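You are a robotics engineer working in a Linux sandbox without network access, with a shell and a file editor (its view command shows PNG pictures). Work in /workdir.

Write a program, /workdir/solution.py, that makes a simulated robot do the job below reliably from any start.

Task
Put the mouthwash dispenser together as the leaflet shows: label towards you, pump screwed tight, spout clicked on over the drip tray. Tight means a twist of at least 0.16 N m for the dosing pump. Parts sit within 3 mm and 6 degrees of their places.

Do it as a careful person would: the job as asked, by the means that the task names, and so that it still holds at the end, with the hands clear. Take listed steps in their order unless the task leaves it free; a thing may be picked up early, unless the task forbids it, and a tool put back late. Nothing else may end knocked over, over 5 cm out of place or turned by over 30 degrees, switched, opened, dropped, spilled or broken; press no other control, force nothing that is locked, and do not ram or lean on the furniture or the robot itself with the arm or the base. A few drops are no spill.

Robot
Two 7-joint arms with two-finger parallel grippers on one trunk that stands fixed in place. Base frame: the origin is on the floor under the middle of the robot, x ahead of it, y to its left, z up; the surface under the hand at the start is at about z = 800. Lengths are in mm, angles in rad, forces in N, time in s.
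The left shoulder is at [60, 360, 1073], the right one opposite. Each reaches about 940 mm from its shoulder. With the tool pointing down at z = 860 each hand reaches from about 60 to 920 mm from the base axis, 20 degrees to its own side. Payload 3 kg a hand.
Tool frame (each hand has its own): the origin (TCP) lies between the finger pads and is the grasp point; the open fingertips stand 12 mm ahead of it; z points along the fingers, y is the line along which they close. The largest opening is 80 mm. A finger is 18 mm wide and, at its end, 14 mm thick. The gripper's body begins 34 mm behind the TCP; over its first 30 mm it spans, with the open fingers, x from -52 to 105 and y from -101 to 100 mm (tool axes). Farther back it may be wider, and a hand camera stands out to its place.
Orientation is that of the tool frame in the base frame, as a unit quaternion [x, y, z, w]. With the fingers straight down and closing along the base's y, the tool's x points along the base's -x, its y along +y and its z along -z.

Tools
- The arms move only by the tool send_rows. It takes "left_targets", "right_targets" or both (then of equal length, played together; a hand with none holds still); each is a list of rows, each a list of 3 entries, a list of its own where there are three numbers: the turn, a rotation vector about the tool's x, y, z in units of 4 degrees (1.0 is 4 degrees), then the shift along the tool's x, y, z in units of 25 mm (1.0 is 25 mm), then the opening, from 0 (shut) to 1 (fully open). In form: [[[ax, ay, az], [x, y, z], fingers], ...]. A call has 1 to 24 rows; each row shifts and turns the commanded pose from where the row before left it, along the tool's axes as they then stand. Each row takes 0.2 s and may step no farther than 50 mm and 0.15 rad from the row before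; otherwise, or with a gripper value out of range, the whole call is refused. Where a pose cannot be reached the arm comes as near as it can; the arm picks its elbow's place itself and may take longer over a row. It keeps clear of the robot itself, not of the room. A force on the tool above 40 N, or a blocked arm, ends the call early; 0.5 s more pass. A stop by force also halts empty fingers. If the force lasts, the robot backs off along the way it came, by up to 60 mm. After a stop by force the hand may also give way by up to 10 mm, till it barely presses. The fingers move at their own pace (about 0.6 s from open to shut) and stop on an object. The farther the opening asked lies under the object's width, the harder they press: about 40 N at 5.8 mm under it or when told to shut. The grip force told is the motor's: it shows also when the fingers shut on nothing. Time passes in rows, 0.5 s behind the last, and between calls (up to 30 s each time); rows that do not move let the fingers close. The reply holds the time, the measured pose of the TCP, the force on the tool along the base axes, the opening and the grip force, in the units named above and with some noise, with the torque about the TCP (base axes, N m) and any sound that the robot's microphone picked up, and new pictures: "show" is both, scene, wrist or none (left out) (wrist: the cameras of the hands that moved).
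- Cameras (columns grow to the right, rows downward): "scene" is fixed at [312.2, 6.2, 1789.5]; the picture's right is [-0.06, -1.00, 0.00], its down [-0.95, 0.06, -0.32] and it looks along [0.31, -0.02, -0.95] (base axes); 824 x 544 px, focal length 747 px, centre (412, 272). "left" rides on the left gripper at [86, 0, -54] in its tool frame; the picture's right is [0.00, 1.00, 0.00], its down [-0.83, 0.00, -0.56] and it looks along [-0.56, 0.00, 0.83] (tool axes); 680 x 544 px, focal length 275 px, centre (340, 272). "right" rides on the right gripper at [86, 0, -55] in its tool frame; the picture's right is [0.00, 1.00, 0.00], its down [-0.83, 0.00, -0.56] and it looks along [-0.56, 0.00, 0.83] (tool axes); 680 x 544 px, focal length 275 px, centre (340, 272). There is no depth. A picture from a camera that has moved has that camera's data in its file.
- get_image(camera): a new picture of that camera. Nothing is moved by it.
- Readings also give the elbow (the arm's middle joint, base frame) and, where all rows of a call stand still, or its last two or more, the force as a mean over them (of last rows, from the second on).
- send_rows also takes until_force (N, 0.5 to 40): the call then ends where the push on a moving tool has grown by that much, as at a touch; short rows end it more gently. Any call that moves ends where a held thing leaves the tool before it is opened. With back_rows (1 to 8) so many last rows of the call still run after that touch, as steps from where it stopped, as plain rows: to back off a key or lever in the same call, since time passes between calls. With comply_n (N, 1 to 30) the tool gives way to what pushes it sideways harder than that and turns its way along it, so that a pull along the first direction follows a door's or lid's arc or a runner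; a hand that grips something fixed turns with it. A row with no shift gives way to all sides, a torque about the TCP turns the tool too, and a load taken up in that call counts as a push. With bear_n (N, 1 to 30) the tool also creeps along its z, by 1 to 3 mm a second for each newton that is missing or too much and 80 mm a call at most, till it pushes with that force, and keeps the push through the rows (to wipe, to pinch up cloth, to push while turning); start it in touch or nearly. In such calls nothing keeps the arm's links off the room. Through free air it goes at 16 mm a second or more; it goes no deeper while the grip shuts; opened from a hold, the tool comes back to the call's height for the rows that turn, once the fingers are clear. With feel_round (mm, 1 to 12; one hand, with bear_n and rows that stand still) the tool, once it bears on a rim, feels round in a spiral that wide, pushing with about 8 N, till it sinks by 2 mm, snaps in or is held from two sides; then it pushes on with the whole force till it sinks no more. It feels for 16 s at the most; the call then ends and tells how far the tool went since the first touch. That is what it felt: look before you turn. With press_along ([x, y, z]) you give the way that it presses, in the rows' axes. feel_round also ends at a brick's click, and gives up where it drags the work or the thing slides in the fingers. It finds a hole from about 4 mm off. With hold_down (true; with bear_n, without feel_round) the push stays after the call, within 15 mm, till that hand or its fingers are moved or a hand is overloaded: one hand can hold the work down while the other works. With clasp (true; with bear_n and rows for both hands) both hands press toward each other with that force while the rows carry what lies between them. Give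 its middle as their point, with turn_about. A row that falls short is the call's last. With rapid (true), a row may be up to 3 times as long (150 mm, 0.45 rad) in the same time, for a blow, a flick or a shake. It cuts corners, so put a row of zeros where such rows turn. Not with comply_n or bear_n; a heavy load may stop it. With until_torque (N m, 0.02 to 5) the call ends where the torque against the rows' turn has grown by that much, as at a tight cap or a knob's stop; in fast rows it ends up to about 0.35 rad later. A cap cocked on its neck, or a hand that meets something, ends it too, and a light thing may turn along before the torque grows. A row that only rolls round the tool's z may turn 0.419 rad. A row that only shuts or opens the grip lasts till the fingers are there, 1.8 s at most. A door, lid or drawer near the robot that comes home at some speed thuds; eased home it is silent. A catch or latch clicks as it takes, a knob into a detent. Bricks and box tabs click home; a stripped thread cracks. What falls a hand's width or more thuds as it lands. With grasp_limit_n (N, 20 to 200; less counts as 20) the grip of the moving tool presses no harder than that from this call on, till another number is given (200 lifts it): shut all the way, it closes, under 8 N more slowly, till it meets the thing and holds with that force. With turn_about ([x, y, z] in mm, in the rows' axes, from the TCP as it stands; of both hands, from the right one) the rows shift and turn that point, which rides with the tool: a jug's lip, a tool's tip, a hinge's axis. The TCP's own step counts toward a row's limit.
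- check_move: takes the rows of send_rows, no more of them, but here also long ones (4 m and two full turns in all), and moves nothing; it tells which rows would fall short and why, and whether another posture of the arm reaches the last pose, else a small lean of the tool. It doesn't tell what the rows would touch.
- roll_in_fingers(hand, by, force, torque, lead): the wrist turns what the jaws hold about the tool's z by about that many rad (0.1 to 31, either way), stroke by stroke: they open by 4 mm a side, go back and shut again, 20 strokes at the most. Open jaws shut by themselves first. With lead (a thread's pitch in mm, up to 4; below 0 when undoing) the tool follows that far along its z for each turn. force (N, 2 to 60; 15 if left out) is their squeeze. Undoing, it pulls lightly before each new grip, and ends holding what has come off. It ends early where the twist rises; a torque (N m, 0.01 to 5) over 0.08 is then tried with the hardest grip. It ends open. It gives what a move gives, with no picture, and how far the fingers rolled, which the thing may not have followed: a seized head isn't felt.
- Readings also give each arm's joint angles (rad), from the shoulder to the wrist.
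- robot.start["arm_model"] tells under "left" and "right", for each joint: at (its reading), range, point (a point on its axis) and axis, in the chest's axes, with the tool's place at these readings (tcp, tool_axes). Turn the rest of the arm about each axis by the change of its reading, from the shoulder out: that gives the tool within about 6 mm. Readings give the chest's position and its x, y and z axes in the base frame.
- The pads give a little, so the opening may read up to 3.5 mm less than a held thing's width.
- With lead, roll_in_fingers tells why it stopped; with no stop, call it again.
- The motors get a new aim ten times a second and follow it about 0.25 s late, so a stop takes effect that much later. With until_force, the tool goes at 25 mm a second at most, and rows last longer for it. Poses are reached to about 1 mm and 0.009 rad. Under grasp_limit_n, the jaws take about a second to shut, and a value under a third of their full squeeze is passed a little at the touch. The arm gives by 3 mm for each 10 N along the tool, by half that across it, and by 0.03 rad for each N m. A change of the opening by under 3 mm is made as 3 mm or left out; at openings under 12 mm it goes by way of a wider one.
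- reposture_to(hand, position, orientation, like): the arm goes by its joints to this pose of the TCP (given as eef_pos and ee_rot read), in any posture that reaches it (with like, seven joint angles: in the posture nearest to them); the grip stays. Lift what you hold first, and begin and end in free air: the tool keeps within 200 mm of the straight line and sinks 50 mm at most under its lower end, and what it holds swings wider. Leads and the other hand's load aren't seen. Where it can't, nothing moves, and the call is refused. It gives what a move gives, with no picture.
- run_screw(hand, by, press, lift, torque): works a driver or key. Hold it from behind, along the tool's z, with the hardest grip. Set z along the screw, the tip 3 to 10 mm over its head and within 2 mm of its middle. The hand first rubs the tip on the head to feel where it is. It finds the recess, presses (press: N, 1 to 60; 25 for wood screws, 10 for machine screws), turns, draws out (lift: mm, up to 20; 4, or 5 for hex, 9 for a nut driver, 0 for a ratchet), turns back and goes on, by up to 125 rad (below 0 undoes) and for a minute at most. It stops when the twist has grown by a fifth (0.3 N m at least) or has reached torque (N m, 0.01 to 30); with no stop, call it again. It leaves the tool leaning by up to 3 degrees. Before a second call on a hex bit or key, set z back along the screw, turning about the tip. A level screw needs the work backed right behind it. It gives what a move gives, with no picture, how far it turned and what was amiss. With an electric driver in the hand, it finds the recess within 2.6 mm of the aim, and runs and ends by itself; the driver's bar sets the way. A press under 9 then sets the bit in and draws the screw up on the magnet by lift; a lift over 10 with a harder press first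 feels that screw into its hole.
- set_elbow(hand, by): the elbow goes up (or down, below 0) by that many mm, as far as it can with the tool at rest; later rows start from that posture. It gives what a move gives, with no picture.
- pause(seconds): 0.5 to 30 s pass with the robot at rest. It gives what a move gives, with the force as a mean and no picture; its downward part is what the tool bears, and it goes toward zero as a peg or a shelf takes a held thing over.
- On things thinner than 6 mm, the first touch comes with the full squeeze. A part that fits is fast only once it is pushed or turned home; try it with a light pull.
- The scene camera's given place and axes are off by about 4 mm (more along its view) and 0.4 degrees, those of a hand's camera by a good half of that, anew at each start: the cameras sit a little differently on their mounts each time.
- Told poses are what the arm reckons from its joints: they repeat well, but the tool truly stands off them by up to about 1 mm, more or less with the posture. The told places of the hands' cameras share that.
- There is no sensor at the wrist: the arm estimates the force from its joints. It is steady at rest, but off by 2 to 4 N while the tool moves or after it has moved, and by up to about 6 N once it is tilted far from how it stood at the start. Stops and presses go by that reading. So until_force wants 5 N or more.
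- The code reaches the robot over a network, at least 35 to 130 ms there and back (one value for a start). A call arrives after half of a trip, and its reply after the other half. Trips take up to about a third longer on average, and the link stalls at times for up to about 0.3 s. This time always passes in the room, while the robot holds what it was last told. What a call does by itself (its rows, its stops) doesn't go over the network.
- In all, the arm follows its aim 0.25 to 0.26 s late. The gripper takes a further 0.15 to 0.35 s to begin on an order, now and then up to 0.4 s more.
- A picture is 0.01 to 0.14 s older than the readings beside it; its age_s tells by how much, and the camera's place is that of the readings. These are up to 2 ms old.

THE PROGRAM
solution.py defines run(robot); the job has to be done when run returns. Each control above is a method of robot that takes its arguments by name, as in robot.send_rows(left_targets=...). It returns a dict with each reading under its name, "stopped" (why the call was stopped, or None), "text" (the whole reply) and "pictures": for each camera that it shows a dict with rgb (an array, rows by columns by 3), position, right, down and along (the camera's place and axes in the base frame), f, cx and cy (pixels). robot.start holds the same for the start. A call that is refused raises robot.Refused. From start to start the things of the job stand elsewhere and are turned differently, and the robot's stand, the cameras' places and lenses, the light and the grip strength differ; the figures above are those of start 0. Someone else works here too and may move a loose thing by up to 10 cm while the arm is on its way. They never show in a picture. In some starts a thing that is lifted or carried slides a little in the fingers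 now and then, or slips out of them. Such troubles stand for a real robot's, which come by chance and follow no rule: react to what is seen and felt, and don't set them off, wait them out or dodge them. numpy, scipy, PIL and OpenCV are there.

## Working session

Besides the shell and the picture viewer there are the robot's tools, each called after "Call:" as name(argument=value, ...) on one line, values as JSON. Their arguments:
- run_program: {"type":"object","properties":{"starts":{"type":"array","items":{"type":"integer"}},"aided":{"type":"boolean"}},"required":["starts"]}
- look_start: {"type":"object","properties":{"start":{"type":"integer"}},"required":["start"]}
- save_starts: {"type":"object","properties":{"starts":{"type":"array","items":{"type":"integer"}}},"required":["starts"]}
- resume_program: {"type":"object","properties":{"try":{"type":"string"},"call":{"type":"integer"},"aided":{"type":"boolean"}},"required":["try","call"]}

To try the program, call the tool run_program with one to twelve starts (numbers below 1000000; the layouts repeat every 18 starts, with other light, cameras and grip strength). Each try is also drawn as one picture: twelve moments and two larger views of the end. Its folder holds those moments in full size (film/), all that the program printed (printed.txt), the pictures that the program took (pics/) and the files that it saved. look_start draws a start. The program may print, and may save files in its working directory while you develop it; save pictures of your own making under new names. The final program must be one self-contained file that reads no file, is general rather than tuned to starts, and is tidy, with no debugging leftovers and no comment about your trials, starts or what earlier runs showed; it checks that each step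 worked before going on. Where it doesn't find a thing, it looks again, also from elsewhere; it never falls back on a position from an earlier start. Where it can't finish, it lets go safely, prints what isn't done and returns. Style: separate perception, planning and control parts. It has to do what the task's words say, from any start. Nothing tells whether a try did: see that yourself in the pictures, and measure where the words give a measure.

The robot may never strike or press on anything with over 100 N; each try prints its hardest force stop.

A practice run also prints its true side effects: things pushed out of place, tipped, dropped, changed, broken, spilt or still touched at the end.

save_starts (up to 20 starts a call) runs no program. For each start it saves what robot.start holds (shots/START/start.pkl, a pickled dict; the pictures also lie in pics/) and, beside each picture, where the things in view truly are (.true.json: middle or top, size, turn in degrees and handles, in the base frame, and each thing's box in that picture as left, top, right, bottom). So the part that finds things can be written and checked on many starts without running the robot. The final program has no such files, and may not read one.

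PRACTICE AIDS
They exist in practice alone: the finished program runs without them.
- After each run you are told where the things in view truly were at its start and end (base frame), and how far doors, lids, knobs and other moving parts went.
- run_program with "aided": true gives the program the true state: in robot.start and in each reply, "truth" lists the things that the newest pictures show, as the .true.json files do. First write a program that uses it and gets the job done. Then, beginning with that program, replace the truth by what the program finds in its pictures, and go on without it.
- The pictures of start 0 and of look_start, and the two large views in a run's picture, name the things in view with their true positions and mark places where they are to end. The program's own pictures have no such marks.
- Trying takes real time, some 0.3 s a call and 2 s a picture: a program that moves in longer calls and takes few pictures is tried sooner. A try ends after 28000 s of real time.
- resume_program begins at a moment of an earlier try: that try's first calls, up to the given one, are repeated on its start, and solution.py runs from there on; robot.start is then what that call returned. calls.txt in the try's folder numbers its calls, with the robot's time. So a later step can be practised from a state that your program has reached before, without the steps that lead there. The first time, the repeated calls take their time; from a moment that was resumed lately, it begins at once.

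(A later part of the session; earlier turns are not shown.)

```bash
cd /workdir && ls -la src dev && wc src/*.py && cat src/a_geometry.py src/b_things.py
```

```text
dev:
total 1792
drwxr-xr-x 2 agent agent    4096 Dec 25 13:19 .
drwxr-xr-x 9 agent agent    4096 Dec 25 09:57 ..
-rw-r--r-- 1 agent agent    2494 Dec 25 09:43 base0.py
-rwxr-xr-x 1 agent agent     239 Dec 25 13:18 build.sh
-rw-r--r-- 1 agent agent    1072 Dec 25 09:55 camoff.py
-rw-r--r-- 1 agent agent 1541774 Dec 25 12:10 col.pkl
-rw-r--r-- 1 agent agent    1258 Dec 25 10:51 colours.py
-rw-r--r-- 1 agent agent     454 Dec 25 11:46 d.py
-rw-r--r-- 1 agent agent    2037 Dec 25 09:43 e1.py
-rw-r--r-- 1 agent agent     402 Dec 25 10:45 e10.py
-rw-r--r-- 1 agent agent    1892 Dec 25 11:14 e11.py
-rw-r--r-- 1 agent agent    3477 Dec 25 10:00 e2.py
-rw-r--r-- 1 agent agent    1681 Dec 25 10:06 e3.py
-rw-r--r-- 1 agent agent    1333 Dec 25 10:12 e4.py
-rw-r--r-- 1 agent agent     849 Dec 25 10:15 e5.py
-rw-r--r-- 1 agent agent     947 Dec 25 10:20 e6.py
-rw-r--r-- 1 agent agent    1302 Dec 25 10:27 e7.py
-rw-r--r-- 1 agent agent     922 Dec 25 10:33 e8.py
-rw-r--r-- 1 agent agent    1289 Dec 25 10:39 e9.py
-rw-r--r-- 1 agent agent   28900 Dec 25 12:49 found.pkl
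-rw-r--r-- 1 agent agent    5947 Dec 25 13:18 hook.py
-rw-r--r-- 1 agent agent   43115 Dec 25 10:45 layouts.pkl
-rw-r--r-- 1 agent agent     928 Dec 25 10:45 layouts.py
-rw-r--r-- 1 agent agent    3659 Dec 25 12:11 lib.py
-rw-r--r-- 1 agent agent    1734 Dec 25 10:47 m_hand.py
-rw-r--r-- 1 agent agent    2724 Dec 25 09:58 m_parts.py
-rw-r--r-- 1 agent agent    1956 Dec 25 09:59 m_parts2.py
-rw-r--r-- 1 agent agent    3142 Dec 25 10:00 m_parts3.py
-rw-r--r-- 1 agent agent    1149 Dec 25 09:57 m_stand.py
-rw-r--r-- 1 agent agent    5101 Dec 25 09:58 meas.py
-rw-r--r-- 1 agent agent     787 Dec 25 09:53 mont.py
-rw-r--r-- 1 agent agent     370 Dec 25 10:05 show.py
-rw-r--r-- 1 agent agent     288 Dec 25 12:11 t_b.py
-rw-r--r-- 1 agent agent    1917 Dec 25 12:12 t_bm.py
-rw-r--r-- 1 agent agent     854 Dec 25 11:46 t_cal.py
-rw-r--r-- 1 agent agent    2310 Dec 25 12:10 t_col.py
-rw-r--r-- 1 agent agent     345 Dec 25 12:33 t_f.py
-rw-r--r-- 1 agent agent    1287 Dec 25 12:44 t_find.py
-rw-r--r-- 1 agent agent     769 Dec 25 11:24 t_map.py
-rw-r--r-- 1 agent agent    1028 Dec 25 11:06 t_mc.py
-rw-r--r-- 1 agent agent    2318 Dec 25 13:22 t_odd.py
-rw-r--r-- 1 agent agent    2044 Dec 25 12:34 t_pad.py
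-rw-r--r-- 1 agent agent    1158 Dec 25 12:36 t_pad2.py
-rw-r--r-- 1 agent agent    2497 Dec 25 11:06 t_plan.py
-rw-r--r-- 1 agent agent     613 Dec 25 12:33 t_s.py
-rw-r--r-- 1 agent agent    1188 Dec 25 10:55 t_stand.py
-rw-r--r-- 1 agent agent    1102 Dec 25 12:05 t_tray.py
-rw-r--r-- 1 agent agent    2232 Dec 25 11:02 t_why.py
-rw-r--r-- 1 agent agent    1744 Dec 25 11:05 t_why2.py
-rw-r--r-- 1 agent agent    1160 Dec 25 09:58 x_cal5.pkl
-rw-r--r-- 1 agent agent    1775 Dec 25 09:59 x_cal5b.pkl
-rw-r--r-- 1 agent agent    3577 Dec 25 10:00 x_cal5c.pkl
-rw-r--r-- 1 agent agent     717 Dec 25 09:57 x_stand.pkl

src:
total 120
drwxr-xr-x 2 agent agent  4096 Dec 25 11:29 .
drwxr-xr-x 9 agent agent  4096 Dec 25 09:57 ..
-rw-r--r-- 1 agent agent 10487 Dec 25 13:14 a_geometry.py
-rw-r--r-- 1 agent agent  8185 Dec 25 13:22 b_things.py
-rw-r--r-- 1 agent agent 18710 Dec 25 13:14 c_vision.py
-rw-r--r-- 1 agent agent 18257 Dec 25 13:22 d_scene.py
-rw-r--r-- 1 agent agent 20397 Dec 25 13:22 e_planning.py
-rw-r--r-- 1 agent agent  6015 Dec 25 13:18 f_control.py
-rw-r--r-- 1 agent agent 21641 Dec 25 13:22 g_task.py
   243   1312  10487 src/a_geometry.py
   155   1148   8185 src/b_things.py
   358   2278  18710 src/c_vision.py
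   336   2278  18257 src/d_scene.py
   377   2691  20397 src/e_planning.py
   138    625   6015 src/f_control.py
   472   2253  21641 src/g_task.py
  2079  12585 103692 total
"""Assembles the mouthwash dispenser: tray, grate, bottle, pump and spout, in the leaflet's order.

Lengths are in mm, angles in rad, poses are 4x4 matrices in the base frame unless named otherwise.
"""
import copy
import itertools
from dataclasses import dataclass, field

import cv2
import numpy as np
from scipy.spatial.transform import Rotation

# ======================================================================================
# Geometry
# ======================================================================================

X, Y, Z = np.eye(3)
DEG = np.pi / 180


def unit(v):
    v = np.asarray(v, float)
    return v / np.maximum(np.linalg.norm(v, axis=-1, keepdims=True), 1e-12)


def turn(vector):
    return cv2.Rodrigues(np.asarray(vector, float))[0]


def turn_vector(rot):
    return Rotation.from_matrix(rot).as_rotvec()


def turn_between(a, b):
    """The smallest rotation that takes direction a to direction b."""
    axis = np.cross(a, b)
    if np.linalg.norm(axis) < 1e-9:
        axis = np.cross(a, X if abs(a[0]) < 0.9 else Y)
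    return turn(unit(axis) * angle_between(a, b))


def angle_between(a, b):
    return np.arccos(np.clip(np.dot(unit(a), unit(b)), -1, 1))


def wrap(angle, period=2 * np.pi):
    return (angle + period / 2) % period - period / 2


def pose(position=(0, 0, 0), rot=None):
    out = np.eye(4)
    out[:3, 3] = position
    if rot is not None:
        out[:3, :3] = rot
    return out


def upright(position, yaw=0.0):
    return pose(position, turn(Z * yaw))


def inverse(T):
    return pose(-T[:3, :3].T @ T[:3, 3], T[:3, :3].T)


def carry(T, points):
    return np.asarray(points, float) @ T[:3, :3].T + T[:3, 3]


def shifted(T, by):
    return pose(T[:3, 3] + by, T[:3, :3])


def nudged(T, step, pivot=(0, 0, 0)):
    """T shifted by step[:3] and turned by step[3:] about its own point `pivot`."""
    centre = carry(T, pivot)
    rot = turn(step[3:6])
    return pose(centre + step[:3] + rot @ (T[:3, 3] - centre), rot @ T[:3, :3])


def blend(A, B, share):
    rot = A[:3, :3] @ turn(share * turn_vector(A[:3, :3].T @ B[:3, :3]))
    return pose(A[:3, 3] + share * (B[:3, 3] - A[:3, 3]), rot)


def apart(A, B):
    """Distance and angle between two poses."""
    cosine = (np.trace(A[:3, :3].T @ B[:3, :3]) - 1) / 2
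    return np.linalg.norm(A[:3, 3] - B[:3, 3]), np.arccos(np.clip(cosine, -1, 1))


def yaw_of(T):
    return np.arctan2(T[1, 0] - T[0, 1], T[0, 0] + T[1, 1])


def tilt_of(T):
    return angle_between(T[:3, 2], Z)


def ring(half_x, half_y, z, radius=0.0, centre=(0, 0), steps=0):
    """A level rectangle, anticlockwise, each corner rounded in `steps` facets."""
    points = []
    for k, (sx, sy) in enumerate(((1, 1), (-1, 1), (-1, -1), (1, -1))):
        for a in (k + np.linspace(0, 1, steps + 1)) * np.pi / 2:
            points.append((centre[0] + sx * (half_x - radius) + radius * np.cos(a),
                           centre[1] + sy * (half_y - radius) + radius * np.sin(a), z))
    return np.array(points)


def tower(profile, centre=(0, 0), steps=0):
    """A stack of square rings from (half width, height, corner radius) triples."""
    return np.array([ring(half, half, z, radius, centre, steps) for half, z, radius in profile])


def pillow(half_x, half_y, low, high, fillet, centre=(0, 0)):
    """A box with rounded edges."""
    slopes = np.linspace(0, np.pi / 2, 4)
    levels = [(low + fillet, a - np.pi / 2) for a in slopes] + [(high - fillet, a) for a in slopes]
    return np.array([ring(half_x - fillet * (1 - np.cos(a)), half_y - fillet * (1 - np.cos(a)),
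                          z + fillet * np.sin(a), fillet * np.cos(a) + 0.01, centre, 3) for z, a in levels])


def block(low, high):
    half, centre = np.subtract(high, low) / 2, np.add(high, low) / 2
    return np.array([ring(half[0], half[1], z, centre=centre) for z in (low[2], high[2])])


def lathe(profile, centre=(0, 0), facets=24):
    a = np.arange(facets) * 2 * np.pi / facets
    return np.array([np.c_[centre[0] + r * np.cos(a), centre[1] + r * np.sin(a), np.full(facets, z)]
                     for r, z in profile])


class Shape:
    """A surface made of stacks of rings and drawn lines: its triangles, and points along edges that may show."""

    def __init__(self, stacks, lines=(), pitch=2.0):
        triangles, edges = [np.zeros((0, 3, 3))], [np.zeros((0, 4, 3))]
        for rings in stacks:
            lids = [np.broadcast_to(r.mean(0), r.shape)[None] for r in (rings[0], rings[-1])]
            rings = np.concatenate([lids[0], rings, lids[1]])
            after = np.roll(rings, -1, 1)
            a, b, c, d = rings[:-1], after[:-1], after[1:], rings[1:]
            normal = unit(np.cross(c - a, d - b))
            triangles += [np.stack(t, 2).reshape(-1, 3, 3) for t in ((a, b, c), (a, c, d))]
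            edges.append(np.stack([a[1:], b[1:], normal[:-1], normal[1:]], 2).reshape(-1, 4, 3))
            edges.append(np.stack([a, d, np.roll(normal, 1, 1), normal], 2).reshape(-1, 4, 3))
        triangles, edges = np.concatenate(triangles), np.concatenate(edges)
        area = np.cross(triangles[:, 1] - triangles[:, 0], triangles[:, 2] - triangles[:, 0])
        self.triangles = triangles[np.linalg.norm(area, axis=1) > 1e-3]
        bend = np.sum(edges[:, 2] * edges[:, 3], 1)
        whole = np.linalg.norm(edges[:, 2:], axis=2).min(1) > 0.5
        keep = whole & (bend < 0.9999) & (np.linalg.norm(edges[:, 1] - edges[:, 0], axis=1) > 0.05)
        drawn = np.array([(p, q, n, n) for p, q, n in lines], float).reshape(-1, 4, 3)
        edges = np.concatenate([edges[keep], drawn])
        crease = np.r_[bend[keep] < np.cos(40 * DEG), np.ones(len(drawn), bool)]
        length = np.linalg.norm(edges[:, 1] - edges[:, 0], axis=1)
        count = np.maximum(1, np.round(length / pitch)).astype(int)
        edge = np.repeat(np.arange(len(edges)), count)
        share = (np.arange(len(edge)) - (np.cumsum(count) - count)[edge] + 0.5) / count[edge]
        self.points = edges[edge, 0] + share[:, None] * (edges[edge, 1] - edges[edge, 0])
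        self.tangents = unit(edges[edge, 1] - edges[edge, 0])
        self.normals = edges[edge, 2:]
        self.crease = crease[edge]
        self.lengths = (length / count)[edge]
        self.corners = np.unique(edges[:, :2].reshape(-1, 3).round(3), axis=0)
        self.middle = (self.corners.min(0) + self.corners.max(0)) / 2
        self.radius = np.linalg.norm(self.corners - self.middle, axis=1).max()

    def hides(self, eye, points, slack=0.4):
        """Which of the points lie behind this shape as seen from the eye (all in its frame)."""
        rays = points - eye
        reach = np.linalg.norm(rays, axis=1)
        off_axis = np.linalg.norm(np.cross(rays, self.middle - eye), axis=1) / reach
        near = np.flatnonzero(off_axis < self.radius)
        corners = self.triangles - eye
        spans = np.cross(corners[:, [1, 2, 0]], corners[:, [2, 0, 1]])
        volume = np.sum(spans[:, 0] * corners[:, 0], 1)
        facing = volume < -1e-6
        spans = (spans[facing] / volume[facing, None, None]).astype(np.float32)
        a, b, c = (spans[:, k] @ rays[near].T.astype(np.float32) for k in range(3))
        inside = (np.minimum(np.minimum(a, b), c) > -1e-6) & (a + b + c > 1 + slack / reach[near])
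        hidden = np.zeros(len(points), bool)
        hidden[near] = inside.any(0)
        return hidden

    def showing(self, eye):
        """Indices of the edge points that are outline or crease from the eye, and not hidden."""
        facing = np.einsum("nkj,nj->nk", self.normals, eye - self.points) > 0
        index = np.flatnonzero((facing[:, 0] != facing[:, 1]) | (self.crease & facing.any(1)))
        return index[~self.hides(eye, self.points[index])]


class Boxes:
    """Solid boxes for keeping clear; the arrays may have leading axes for many poses."""

    def __init__(self, centres, axes, halves):
        self.centres, self.axes, self.halves = centres, axes, halves

    @classmethod
    def spanning(cls, *spans):
        low, high = np.array(spans, float).transpose(1, 0, 2)
        return cls((low + high) / 2, np.tile(np.eye(3), (len(low), 1, 1)), (high - low) / 2)

    @classmethod
    def cylinder(cls, radius, low, high, centre=(0, 0)):
        half = (radius, radius * np.tan(np.pi / 8), (high - low) / 2)
        axes = np.array([turn(Z * k * np.pi / 4) for k in range(4)])
        return cls(np.tile((*centre, (low + high) / 2), (4, 1)), axes, np.tile(half, (4, 1)))

    def __add__(self, other):
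        return Boxes(np.concatenate([self.centres, other.centres], -2),
                     np.concatenate([self.axes, other.axes], -3), np.concatenate([self.halves, other.halves]))

    def at(self, T):
        rot = T[..., None, :3, :3]
        return Boxes((rot @ self.centres[..., None])[..., 0] + T[..., None, :3, 3], rot @ self.axes, self.halves)

    def tops(self, places):
        """The height of the highest box over each place (x, y)."""
        local = np.einsum("...nj,njk->...nk", np.dstack([places, np.zeros(places.shape[:2])])[..., None, :]
                          - self.centres, self.axes)
        faces = [(sign * self.halves - local) / (self.axes[:, 2] + 1e-9) for sign in (1, -1)]
        enter, leave = np.minimum(*faces).max(-1), np.maximum(*faces).min(-1)
        return np.where(leave > enter, leave, 0).max(-1)

    def gap(self, fixed, enough=25.0):
        """For each pose, a lower bound of the distance to the fixed boxes, `enough` at the most."""
        centres = self.centres.reshape(-1, len(self.halves), 3)
        axes = self.axes.reshape(-1, len(self.halves), 3, 3)
        extent = (np.abs(axes) @ self.halves[..., None])[..., 0]
        fixed_extent = (np.abs(fixed.axes) @ fixed.halves[..., None])[..., 0]
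        between = np.abs(centres[:, :, None] - fixed.centres) - extent[:, :, None] - fixed_extent
        n, i, j = np.nonzero(between.max(-1) < enough)
        own, other = axes[n, i].transpose(0, 2, 1), fixed.axes[j].transpose(0, 2, 1)
        crossed = unit(np.cross(own[:, :, None], other[:, None]).reshape(-1, 9, 3))
        ways = np.concatenate([own, other, crossed], 1)
        split = (np.abs(ways @ (fixed.centres[j] - centres[n, i])[..., None])
                 - np.abs(ways @ axes[n, i]) @ self.halves[i, :, None]
                 - np.abs(ways @ fixed.axes[j]) @ fixed.halves[j, :, None])
        gaps = np.full(len(centres), enough)
        np.minimum.at(gaps, n, split.max(axis=(1, 2), initial=-np.inf))
        return gaps


# ======================================================================================
# The things of the job, each in its own frame with z up as it stands in the dispenser
# ======================================================================================

@dataclass(eq=False)
class Kind:
    name: str
    shape: Shape
    boxes: Boxes
    colour: str = "pale"                                  # teal, green, slate or pale
    rests: list = field(default_factory=lambda: [np.eye(3)])  # how it can lie, the usual way first
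    symmetry: int = 1                                     # like positions about z; 0 if it is round
    lookalikes: list = field(default_factory=list)        # own poses that a fit may be taken in by
    slots: list = field(default_factory=list)             # openings that show from above


def socket(centre_y, inner, top):
    return tower([(inner + 4.1, 14, 0), (inner + 4.1, top, 0), (inner + 2, top, 0),
                  (inner, top - 2, 0), (inner, 14.01, 0)], (0, centre_y))


def walls(inner, outer, low, high, centre_y=0):
    spans = [((-outer, inner, low), (outer, outer, high)), ((-outer, -outer, low), (outer, -inner, high)),
             ((inner, -outer, low), (outer, outer, high)), ((-outer, -outer, low), (-inner, outer, high))]
    return Boxes.spanning(*spans).at(pose((0, centre_y, 0)))


def tipped(axis, degrees):
    return turn(axis * degrees * DEG)


BOARD_HALF, BOARD_TOP = np.array([135, 290]), 9
RAILS = [((-100, y - 3.8, BOARD_TOP), (-40, y + 3.8, 16)) for y in (-185, -155)]
HOLDER_AT, PEG_AT = (48.5, -229), (80, -60.5)
HOLDER = Shape([lathe([(13, BOARD_TOP), (13, 115), (9.3, 115), (9.3, 20)], HOLDER_AT, 12)], pitch=4)
BOARD = Kind(
    "board",
    Shape([pillow(*BOARD_HALF, 0, BOARD_TOP, 1.5), *(block(*rail) for rail in RAILS),
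           lathe([(13, BOARD_TOP), (13, 115), (9.3, 115), (9.3, 20)], HOLDER_AT),
           lathe([(7.8, BOARD_TOP), (7.8, 14), (3.6, 14), (3.6, 23)], PEG_AT, 12)], pitch=6),
    Boxes.spanning(((-135, -290, 0), (135, 290, BOARD_TOP)), *RAILS)
    + Boxes.cylinder(14, 0, 115, HOLDER_AT) + Boxes.cylinder(8, 0, 23, PEG_AT), colour="slate")

# Round the board: the table, the leaflet on its easel, the wall, and the zones where other things are kept.
EASEL = pose((146, 0, 0), tipped(Y, 35))
LEAFLET = Shape([carry(EASEL, block((0, -212, 0), (2, 212, 330)))], pitch=50)
SURROUNDINGS = (
    Boxes.spanning(((-500, -900, -50), (400, 900, 0)), ((335, -900, 0), (400, 900, 900)),
                   ((140, 245, 0), (400, 420, 150)), ((-5, 420, 0), (160, 900, 100)),
                   ((160, 420, 0), (400, 900, 275)), ((210, -375, 0), (400, -245, 118)),
                   ((135, -900, 0), (400, -380, 72)))
    + Boxes.spanning(((0, -212, 0), (200, 212, 330))).at(EASEL))

STAND = Kind(
    "stand",
    Shape([pillow(42, 78, 0, 14, 3.5), socket(36, 26.7, 42), socket(-36, 28.7, 20)], pitch=4),
    Boxes.spanning(((-42, -78, 0), (42, 78, 14))) + walls(26.7, 30.8, 14, 42, 36) + walls(28.7, 32.8, 14, 20, -36))

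POSTS = [(np.minimum(a, b), np.maximum(a, b)) for a, b in
         (((24.8 * x, 24.8 * y, 4), (18.2 * x, 18.2 * y, 15)) for x in (1, -1) for y in (1, -1))]
TRAY = Kind(
    "tray",
    Shape([tower([(26.9, 0, 0.1), (27.9, 1, 1), (27.9, 21, 1), (27.6, 21.7, 0.7), (26.9, 22, 0.1),
                  (25.3, 22, 0.01), (24.8, 21.5, 0.01), (24.8, 4, 0.01)], steps=2),
           *(block(*post) for post in POSTS)]),
    Boxes.spanning(((-28, -28, 0), (28, 28, 4)), *POSTS) + walls(24.8, 28, 0, 22),
    colour="teal", symmetry=4, rests=[np.eye(3), tipped(Y, 180), tipped(Y, 90)])

SLOTS = [np.array([(-17.8, y - 1.1, 2.8), (15.8, y - 1.1, 2.8), (15.8, y + 1.1, 2.8), (-17.8, y + 1.1, 2.8)])
         for y in range(-18, 19, 6)]
PLATE, TAB = ((-24.4, -24.4, 0), (24.4, 24.4, 2.8)), ((19.6, -12, 2.8), (22.2, 12, 22))
GRATE = Kind(
    "grate",
    Shape([block(*PLATE), block(*TAB)], [(slot[k - 1], slot[k], Z) for slot in SLOTS for k in range(4)]),
    Boxes.spanning(PLATE, TAB),
    rests=[np.eye(3), tipped(Y, 156.5), tipped(Y, 96.5)], slots=SLOTS,
    lookalikes=[pose((0, 6, 0)), pose((0, -6, 0)), upright((-2, 0, 0), np.pi)])

LABEL = np.array([(-26, y, z) for y in np.linspace(-13, 13, 5) for z in np.linspace(48, 72, 5)])
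BOTTLE = Kind(
    "bottle",
    Shape([tower([(22.6, 0, 4.5), (25.6, 3, 7.5), (25.6, 83.7, 7.5), (24.5, 87.2, 10.6), (12.1, 97.5, 10.2)], steps=4),
           lathe([(13.8, 92), (13.8, 112.4), (12.8, 113.4), (10, 113.4), (10, 97.6)])], pitch=3),
    Boxes.spanning(((-26, -26, 0), (26, 26, 88)), ((-19, -19, 88), (19, 19, 94))) + Boxes.cylinder(13.8, 94, 113),
    colour="green", symmetry=4, rests=[np.eye(3), tipped(Y, 90)])

PUMP = Kind(
    "pump",
    Shape([lathe([(2.6, 0), (2.6, 53.5), (8.1, 65.5), (8.1, 102), (15.2, 102), (15.2, 88), (17.7, 88),
                  (17.7, 105), (7, 105), (7, 114), (4, 114), (4, 124)], facets=20)]),
    Boxes.spanning(((-2.6, -2.6, 0), (2.6, 2.6, 54)), ((-7, -7, 54), (7, 7, 114)), ((-4, -4, 114), (4, 4, 124)))
    + Boxes.cylinder(17.5, 88, 105),
    symmetry=0, rests=[tipped(Y, 80.3), tipped(Y, 87), tipped(Y, 74)])

SPOUT = Kind(
    "spout",
    Shape([lathe([(8, 0), (8, 11), (15, 11), (15, 20.5), (13.5, 22)]), pillow(30, 5.1, 14, 20, 1.2, (40, 0)),
           lathe([(2.6, 7), (2.6, 14.1)], (65, 0), 8)]),
    Boxes.spanning(((-7, -7, 0), (7, 7, 11)), ((12, -5, 14), (70, 5, 20)), ((62, -3, 7), (68, 3, 14)))
    + Boxes.cylinder(15, 11, 22),
    colour="teal",
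    rests=[tipped(Y, 7), tipped(Y, 181), *(tipped(Y, 8) @ tipped(X, roll) for roll in (58, -58, 90, -90))],
    lookalikes=[nudged(np.eye(4), (0, 0, 0, *(axis * 8 * DEG)), (0, 0, 17)) for axis in (X, -X, Y, -Y)])

PARTS = [TRAY, GRATE, BOTTLE, PUMP, SPOUT]

# Each part's seat: what it sits on, and its place in the frame of that.
SEATS = {TRAY: (STAND, (0, -36, 14)), GRATE: (TRAY, (0, 0, 15)), BOTTLE: (STAND, (0, 36, 14)),
         PUMP: (BOTTLE, (0, 0, 11)), SPOUT: (PUMP, (0, 0, 114))}
THREAD_PITCH, THREAD_LENGTH = 3.0, 6.0

# The hand, in the tool frame. A finger is given as it stands when the hand is shut.
FULL_OPENING = 80.0
FINGER = Shape([np.array([ring(half, (outer - inner) / 2, z, centre=(0, (outer + inner) / 2)) for half, inner, outer, z
                          in ((12, 6, 29, -36), (10.5, 4, 17, -10), (10, -0.8, 16, -8), (10, -0.8, 15, 13))])])
PAD_OUTLINE = np.array([[(9.45, 2.5, 8.95), (9.45, 9, 8.95)], [(9.45, 9, 8.95), (9.45, 9, -5.85)],
                        [(9.45, 8, -5.85), (-7.6, 8, -5.85)], [(-7.6, 8, -5.85), (-7.6, 1, -5.85)]])
PALM = Shape([block((-19, -104, -100), (19, 104, -33))], pitch=50)
FINGER_BOXES = Boxes.spanning(((-9, 0, -9), (9, 14.5, 12)), ((-10, 4, -20), (10, 21, -9)),
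                              ((-11, 8, -34), (11, 27, -20)))
HAND_BOXES = Boxes.spanning(((-23, -103, -64), (23, 102, -34)), ((-32, -105, -150), (32, 102, -64)),
                            ((-52, -17, -84), (-23, 17, -44)), ((74, -17, -82), (108, 17, -44)),
                            ((23, -8, -108), (80, 8, -66)), ((-46, -46, -260), (46, 46, -100)))


def finger_poses(opening):
    return [upright((0, opening / 2, 0)), upright((0, -opening / 2, 0), np.pi)]


def pads(opening):
    """The edges of the two dark finger pads that a hand's camera sees."""
    return Shape([], [(*(line + Y * opening / 2) * (1, side, 1), X) for line in PAD_OUTLINE for side in (1, -1)], 0.7)


def finger_boxes(opening):
    one, other = finger_poses(opening)
    return FINGER_BOXES.at(one) + FINGER_BOXES.at(other)


def attitudes(kind, step):
    """Every way a thing can be tipped, one step apart, but for those that look the same."""
    span, rots = 2 * np.pi / kind.symmetry if kind.symmetry else 0, []
    for slope in np.arange(0, np.pi, step):
        count = max(1, round(span * np.sin(slope) / step))
        rots += [turn(Y * slope) @ turn(Z * span * k / count) for k in range(count)]
    return rots


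def resting(kind, rot, place, floor):
    """The pose of a thing so turned, with its middle over the place and its lowest point on the floor."""
    position = np.r_[place[:2], 0] - rot @ kind.shape.middle
    position[2] = floor - (kind.shape.corners @ rot[2]).min()
    return pose(position, rot)
```

```bash
cd /workdir && cat src/c_vision.py
```

```text
# ======================================================================================
# Perception: fitting known shapes to the pictures of the hand cameras
# ======================================================================================

class Lens:
    """Where a hand's camera sits in the tool frame: as told, and as found by calibration."""

    def __init__(self, told):
        self.told = self.mount = told
        self.quality = 0.0

    def calibrate(self, view, opening):
        """Finds the mount from where the finger pads show in a view, unless an earlier view showed them better."""
        view, shape = copy.copy(view), pads(opening)
        view.covers, view.lens = [], Lens(self.told)
        guesses = search(shape, [view.tool], lattice((9, 8, 9), 0.8, view.tool[:3, :3]), [view], (), 0.5, 3, 2.0)
        for T in guesses:
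            T = fit(shape, T, [view], (3, 3, 3, 1e-4, 1e-4, 1e-4))
            quality = view.edge_agreement(view.edges(shape, T))
            if quality > max(self.quality, 0.4):
                self.mount, self.quality = inverse(T) @ view.tool @ self.told, quality


def camera_pose(picture):
    u, _, vt = np.linalg.svd(np.array([picture["right"], picture["down"], picture["along"]], float).T)
    return pose(picture["position"], u @ vt)


def soft(value, low, high):
    return np.clip((value - low) / (high - low), 0, 1)


class View:
    """A hand camera's picture, with the tool pose and the opening at which it was taken."""

    def __init__(self, picture, tcp, opening, lens):
        self.lens, self.focal = lens, float(picture["f"])
        self.centre = np.array([picture["cx"], picture["cy"]]) - 0.5
        self.tool = pose(tcp, camera_pose(picture)[:3, :3] @ lens.told[:3, :3].T)
        self.covers = [(PALM, self.tool)] + [(FINGER, self.tool @ T) for T in finger_poses(opening)]
        self.rgb = np.asarray(picture["rgb"])[..., :3]
        self.size = np.array(self.rgb.shape[1::-1])
        level = np.log(cv2.GaussianBlur(self.rgb.astype(np.float32), (0, 0), 0.7) + 20)
        self.features = np.dstack([level.mean(2), level[..., 0] - level[..., 1], level[..., 2] - level[..., 1]])
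        steps = np.linalg.norm(self.features[::4, 2:] - self.features[::4, :-2], axis=2) / 2
        self.faint = 0.012 + 1.5 * float(np.median(steps))

    @property
    def camera(self):
        return self.tool @ self.lens.mount

    def project(self, points):
        """Pixels and depths of points in the base frame."""
        local = carry(inverse(self.camera), points)
        depth = local[..., 2]
        return local[..., :2] / np.maximum(depth, 1)[..., None] * self.focal + self.centre, depth

    def sees(self, points, covers=()):
        pixels, depth = self.project(points)
        seen = (depth > 20) & (pixels > 3).all(1) & (pixels < self.size - 4).all(1)
        for shape, T in [*self.covers, *covers]:
            local = inverse(T)
            seen[seen] = ~shape.hides(carry(local, self.camera[:3, 3]), carry(local, points[seen]))
        return seen

    def colour_map(self, colour):
        """How much each pixel looks like a teal, green, slate or pale thing."""
        light, red, blue = cv2.split(self.features)
        if colour == "teal":
            return soft(-red - 0.7 * blue, 0.0, 0.12) * soft(blue - red / 4, -0.02, 0.06)
        if colour == "green":
            return soft(-red - 0.7 * blue, 0.0, 0.12) * soft(red / 4 - blue, -0.2, -0.1)
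        if colour == "slate":
            return soft(blue - red, 0.0, 0.28)
        return light - (red + blue) / 3 + np.minimum(np.minimum(red, blue), 0)

    def edges(self, shape, T, covers=()):
        """The edge points of a shape that this view should show."""
        index = shape.showing(carry(inverse(T), self.camera[:3, 3]))
        points = carry(T, shape.points[index])
        seen = self.sees(points, covers)
        index, points = index[seen], points[seen]
        pixels = self.project(points)[0]
        along = (self.project(points + 0.1 * shape.tangents[index] @ T[:3, :3].T)[0] - pixels) * 10
        spans = shape.lengths[index]
        return Edges(points, pixels, unit(along) @ np.array([[0, 1], [-1, 0]]),
                     np.linalg.norm(along, axis=1) * spans, spans)

    def match(self, edges, spread):
        """Offset to the likeliest picture edge across each model edge, and that edge's strength from 0 to 1."""
        if not len(edges.points):
            return np.zeros(0), np.zeros(0)
        reach = np.ceil(2 * spread + 2)
        offsets = np.arange(-reach, reach + 0.1, 0.5)
        line = edges.pixels[:, None] + offsets[:, None] * edges.normals[:, None]
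        along = edges.normals[:, None, ::-1] * (1.5, -1.5)
        left, middle, right = (cv2.remap(self.features, (line + k * along).astype(np.float32), None, cv2.INTER_CUBIC,
                                         borderMode=cv2.BORDER_REPLICATE) for k in (-1, 0, 1))
        profile = (left + middle + right) / 3
        slope = np.linalg.norm(profile[:, 2:] - profile[:, :-2], axis=2)
        askew = np.linalg.norm(right - left, axis=2)[:, 2:-2] / 3
        before, peak, after, offsets = slope[:, :-2], slope[:, 1:-1], slope[:, 2:], offsets[2:-2]
        strength = peak ** 2 / (peak ** 2 + self.faint ** 2 + 4 * askew ** 2) * ((peak >= before) & (peak > after))
        rows = np.arange(len(peak))
        best = np.argmax(strength * np.sqrt(peak) * np.exp(-offsets ** 2 / (2 * spread ** 2)), axis=1)
        before, peak, after = before[rows, best], peak[rows, best], after[rows, best]
        fine = 0.5 * (before - after) / np.minimum(before - 2 * peak + after, -1e-9)
        return offsets[best] + 0.5 * np.clip(fine, -0.5, 0.5), strength[rows, best]

    def edge_agreement(self, edges):
        """How much of the model edges' length lies on picture edges, from 0 to 1."""
        miss, strength = self.match(edges, 1.0)
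        return np.sum(edges.lengths * strength * np.exp(-(miss / 1.3) ** 2)) / max(edges.lengths.sum(), 1)

    def colour_agreement(self, kind, T, covers):
        """Overlap between a coloured thing's silhouette and the pixels of its colour, from 0 to 1."""
        triangles, depth = self.project(carry(T, kind.shape.triangles))
        low = np.clip(triangles.min(axis=(0, 1)) - 8, 0, self.size - 1).astype(int)
        high = np.clip(triangles.max(axis=(0, 1)) + 8, low + 1, self.size).astype(int)
        silhouette = np.zeros((high - low)[::-1], np.uint8)
        for corners in np.round((triangles[depth.min(1) > 10] - low) * 8).astype(np.int32):
            cv2.fillConvexPoly(silhouette, corners, 1, shift=3)
        near = cv2.dilate(silhouette, np.ones((13, 13), np.uint8))
        rows, columns = (k[::3] for k in np.nonzero(near))
        rays = np.c_[(np.c_[columns, rows] + low - self.centre) / self.focal, np.ones(len(rows))]
        seen = self.sees(carry(self.camera, rays * self.project(carry(T, kind.shape.middle))[1]), covers)
        inside = silhouette[rows, columns][seen]
        found = self.colour_map(kind.colour)[rows + low[1], columns + low[0]][seen]
        return np.sum(inside * found) / max(np.sum(np.maximum(inside, found)), 1)


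@dataclass
class Edges:
    points: np.ndarray
    pixels: np.ndarray
    normals: np.ndarray
    lengths: np.ndarray   # how much of an edge each point stands for: in pixels,
    spans: np.ndarray     # and in mm


def pixel_rates(view, edges):
    """How fast each edge point moves across its edge in the picture as it moves in the base frame."""
    local = carry(inverse(view.camera), edges.points)
    slant = -np.sum(edges.normals * local[:, :2], 1) / local[:, 2]
    return np.c_[edges.normals, slant] * (view.focal / local[:, 2:]) @ view.camera[:3, :3].T


def edge_equations(view, shape, T, covers, spread):
    """For each edge point: its miss in pixels, its weight, and how the shape's shift and turn would change the miss;
    then the same for a turn of the camera about the TCP."""
    edges = view.edges(shape, T, covers)
    miss, strength = view.match(edges, spread)
    shift = pixel_rates(view, edges)
    own = np.c_[shift, np.cross(edges.points - carry(T, shape.middle), shift)]
    camera = np.cross(shift, edges.points - view.tool[:3, 3]) @ view.tool[:3, :3]
    return miss, 0.3 * strength * np.minimum(edges.lengths / 4, 1), own, camera


def robust_step(rates, misses, weights, stiffness, moved, spread):
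    """The step that best removes the misses, heeding wild ones little and the way moved so far as a spring."""
    step = np.zeros(len(moved))
    for _ in range(5):
        trusted = rates.T * (weights / (1 + ((misses - rates @ step) / (0.7 * spread)) ** 2) ** 2)
        step = np.linalg.solve(trusted @ rates + stiffness, trusted @ misses - stiffness @ moved)
    return step


def fit(shape, T, views, leeway, covers=(), axes=np.eye(3), spreads=(3, 2, 1.5, 1, 1)):
    """Moves a shape till its edges lie on the pictures' edges; the leeway (mm, rad) is given in these axes."""
    both = np.kron(np.eye(2), axes)
    stiffness, moved = both @ np.diag(np.asarray(leeway, float) ** -2) @ both.T, np.zeros(6)
    for spread in spreads:
        misses, weights, rates, _ = map(np.concatenate, zip(*(edge_equations(view, shape, T, covers, spread)
                                                              for view in views)))
        step = robust_step(rates, misses, weights, stiffness, moved, spread)
        moved += step
        T = nudged(T, step, shape.middle)
    return T


def fit_with_lenses(shapes, poses, views, leeway):
    """Like `fit`, for several shapes at once, and turning each camera about its TCP as well."""
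    lenses, poses = list(dict.fromkeys(view.lens for view in views)), list(poses)
    stiffness = np.diag(np.r_[np.tile(leeway, len(shapes)), np.full(3 * len(lenses), 0.005)] ** -2.0)
    moved = np.zeros(len(stiffness))
    for spread in (3, 2, 2, 1.5, 1.5, 1, 1, 1):
        equations = []
        for (shape, T), view in itertools.product(zip(shapes, poses), views):
            miss, weight, own, camera = edge_equations(view, shape, T, (), spread)
            equations.append((np.hstack([own * (other is shape) for other in shapes]
                                        + [camera * (lens is view.lens) for lens in lenses]), miss, weight))
        step = robust_step(*map(np.concatenate, zip(*equations)), stiffness, moved, spread)
        moved += step
        poses = [nudged(T, step[6 * k:6 * k + 6], shape.middle) for k, (shape, T) in enumerate(zip(shapes, poses))]
        for lens, vector in zip(lenses, step[6 * len(shapes):].reshape(-1, 3)):
            lens.mount = pose(rot=turn(vector)) @ lens.mount
    return poses


def agreement(kind, T, views, covers=()):
    """How well the pictures bear out a pose, from 0 to 1; None if they would show too little of the thing."""
    scores, weights = [], []
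    for view in views:
        edges = view.edges(kind.shape, T, covers)
        if edges.lengths.sum() < 60:
            continue
        score = view.edge_agreement(edges)
        if kind.colour in ("teal", "green"):
            score = np.sqrt(score * view.colour_agreement(kind, T, covers))
        scores.append(score)
        weights.append(edges.lengths.sum())
    return np.average(scores, weights=weights) if scores else None


class EdgeMap:
    """Edge strength by direction round a point of the room, at about one pixel for each `grain` mm."""

    DIRECTIONS = 8

    def __init__(self, view, centre, radius, grain):
        pixel, depth = view.project(centre)
        native = view.focal / max(depth, 40)
        self.view, self.scale = view, min(1.0, 1 / (native * grain))
        self.low = np.clip(pixel - 2 * radius * native, 0, view.size - 40).astype(int)
        high = np.clip(pixel + 2 * radius * native, self.low + 40, view.size).astype(int)
        patch = cv2.resize(view.features[self.low[1]:high[1], self.low[0]:high[0]], None,
                           fx=self.scale, fy=self.scale, interpolation=cv2.INTER_AREA)
        gx, gy = (cv2.Sobel(patch, -1, k, 1 - k, scale=1 / 8) for k in (1, 0))
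        xx, yy, xy = np.sum(gx * gx, 2), np.sum(gy * gy, 2), np.sum(gx * gy, 2)
        energy = xx + yy + 1e-9
        strength = energy / (energy + (2 * view.faint) ** 2)
        maps = []
        for angle in np.arange(self.DIRECTIONS) * 2 * np.pi / self.DIRECTIONS:
            aligned = np.maximum(((xx - yy) * np.cos(angle) + 2 * xy * np.sin(angle)) / energy, 0)
            response = (strength * aligned ** 2).astype(np.float32)
            maps.append(np.pad(0.6 * cv2.dilate(response, None) + 0.4 * response, 1))
        self.maps = np.array(maps)

    def score(self, edges, shifts):
        """For each shift of the edges: the edge length found in the picture, and the length looked for."""
        every = slice(None, None, len(edges.points) // 150 + 1)
        pixels = self.view.project(edges.points[every] + shifts[:, None])[0]
        cells = np.clip((pixels - self.low + 0.5) * self.scale + 1, 0, np.array(self.maps.shape[:0:-1]) - 1).astype(int)
        slant = np.arctan2(edges.normals[every, 1], edges.normals[every, 0])
        direction = np.round(slant / np.pi * self.DIRECTIONS).astype(int) % self.DIRECTIONS
        return self.maps[direction, cells[..., 1], cells[..., 0]] @ edges.lengths[every], edges.lengths[every].sum()


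def search(shape, poses, shifts, views, covers=(), grain=1.0, count=3, distinct=10.0):
    """Of all the poses under all (or their own) shifts, the few distinct ones whose edges the pictures show best."""
    centre = np.mean([carry(T, shape.middle) for T in poses], axis=0)
    maps = [EdgeMap(view, centre, shape.radius + np.abs(shifts).max(), grain) for view in views]
    shifts, scores = np.broadcast_to(shifts, (len(poses), *np.shape(shifts)[-2:])), []
    for T, own in zip(poses, shifts):
        found, sought = zip(*(m.score(m.view.edges(shape, T, covers), own) for m in maps))
        scores.append(np.sum(found, axis=0) / (np.sum(sought) + 20))
    scores, best = np.array(scores), []
    for flat in np.argsort(-scores, axis=None)[:400]:
        k, j = np.unravel_index(flat, scores.shape)
        T = shifted(poses[k], shifts[k, j])
        if all(np.abs(carry(T, shape.corners) - carry(other, shape.corners)).max() > distinct for other in best):
            best.append(T)
        if len(best) == count:
            break
    return best


def lattice(reaches, step, axes=np.eye(3)):
    """Shifts one step apart, out to these reaches along the axes."""
    return np.array(list(itertools.product(*(np.arange(-(r // step), r // step + 1) for r in reaches)))) * step @ axes.T


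def best_fit(kind, guesses, views, leeway, covers=(), axes=np.eye(3)):
    """Fits each guess, then the best one's lookalikes; gives the best pose and its agreement."""
    def settle(T):
        T = fit(kind.shape, T, views, leeway, covers, axes)
        return T, agreement(kind, T, views, covers) or 0.0

    best = max(map(settle, guesses), key=lambda result: result[1])
    for _ in range(2 if kind.lookalikes else 0):
        rival = max((settle(best[0] @ T) for T in kind.lookalikes), key=lambda result: result[1])
        if rival[1] <= best[1] + 0.005:
            break
        best = rival
    return best


def refit(kind, expected, view, snug, free, covers, axes=np.eye(3)):
    """A pose close to the expected one and its agreement, unless a pose farther off fits the view clearly better."""
    T = fit(kind.shape, expected, [view], snug, covers, axes)
    score = agreement(kind, T, [view], covers) or 0.0
    guesses = search(kind.shape, [expected], lattice(free[:3], 1.0, axes), [view], covers, 0.5, 3, 2.0)
    rival = best_fit(kind, [expected, *guesses], [view], free, covers, axes)
    margin = max(0.06, 60 / (view.edges(kind.shape, T, covers).lengths.sum() + 1))
    return rival if rival[1] > score + margin else (T, score)


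def footprint(kind, cell):
    """A thing as it usually lies, seen from straight above: 1 on it, 0 round it and in its slots."""
    half = int((kind.shape.radius + 14) / cell)
    image = np.zeros((2 * half + 1,) * 2, np.float32)
    for polygons, value in ((kind.shape.triangles, 1), (kind.slots, 0)):
        for corners in polygons:
            flat = (corners - kind.shape.middle) @ kind.rests[0][:2].T / cell + half
            cv2.fillConvexPoly(image, np.round(flat * 16).astype(np.int32), value, shift=4)
    return image


def contrast(image, reach):
    return image - cv2.GaussianBlur(image, (0, 0), reach)


def blob_filter(image, margin):
    """A filter that is positive on a footprint and negative round it."""
    around = cv2.dilate(image, cv2.getStructuringElement(cv2.MORPH_ELLIPSE, (2 * margin + 1,) * 2)) - image
    return image / image.sum() - around / around.sum()


def level_grid(centre, half, cell, height):
    xs, ys = (np.arange(c - h, c + h, cell) for c, h in zip(centre, half))
    return np.stack([*np.meshgrid(xs, ys), np.full((len(ys), len(xs)), height)], -1)


def from_above(view, colour, ground, known=()):
    """A view's colour map laid onto a level grid, and how well the view shows each cell past the known shapes."""
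    pixels, depth = view.project(ground)
    pixels = pixels.astype(np.float32)
    free = np.ones(view.rgb.shape[:2], np.float32)
    for shape, T in [*view.covers, *known]:
        corners, distance = view.project(carry(T, shape.corners))
        if distance.max() > 5:
            cv2.fillConvexPoly(free, cv2.convexHull(np.clip(corners, -9999, 9999).astype(np.int32)), 0)
    seen = cv2.remap(cv2.erode(free, np.ones((5, 5))), pixels, None, cv2.INTER_NEAREST) * (depth > 20)
    flat = cv2.remap(view.colour_map(colour), pixels, None, cv2.INTER_LINEAR, borderMode=cv2.BORDER_REPLICATE)
    return flat, (seen * np.minimum(1, 300 / np.maximum(depth, 1)) ** 2).astype(np.float32)


def likeness(flat, kernel, yaws):
    """For each cell of a map from above: how well the filter fits there, and at which yaw."""
    hub = ((len(kernel) - 1) / 2,) * 2
    best, best_yaw = np.zeros_like(flat), np.zeros_like(flat)
    for yaw in yaws:
        turned = cv2.warpAffine(kernel, cv2.getRotationMatrix2D(hub, -yaw / DEG, 1), kernel.shape)
        response = cv2.filter2D(flat, -1, turned - turned.mean(), borderType=cv2.BORDER_REPLICATE)
        best_yaw[response > best] = yaw
        best = np.maximum(best, response)
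    return best, best_yaw


def peaks(response, ground, count):
    """The cells of the highest separate peaks."""
    response, found = response.copy(), []
    while len(found) < count and response.max() > 0.01:
        found.append(np.unravel_index(np.argmax(response), response.shape))
        response[np.linalg.norm(ground - ground[found[-1]], axis=2) < 35] = 0
    return found
```

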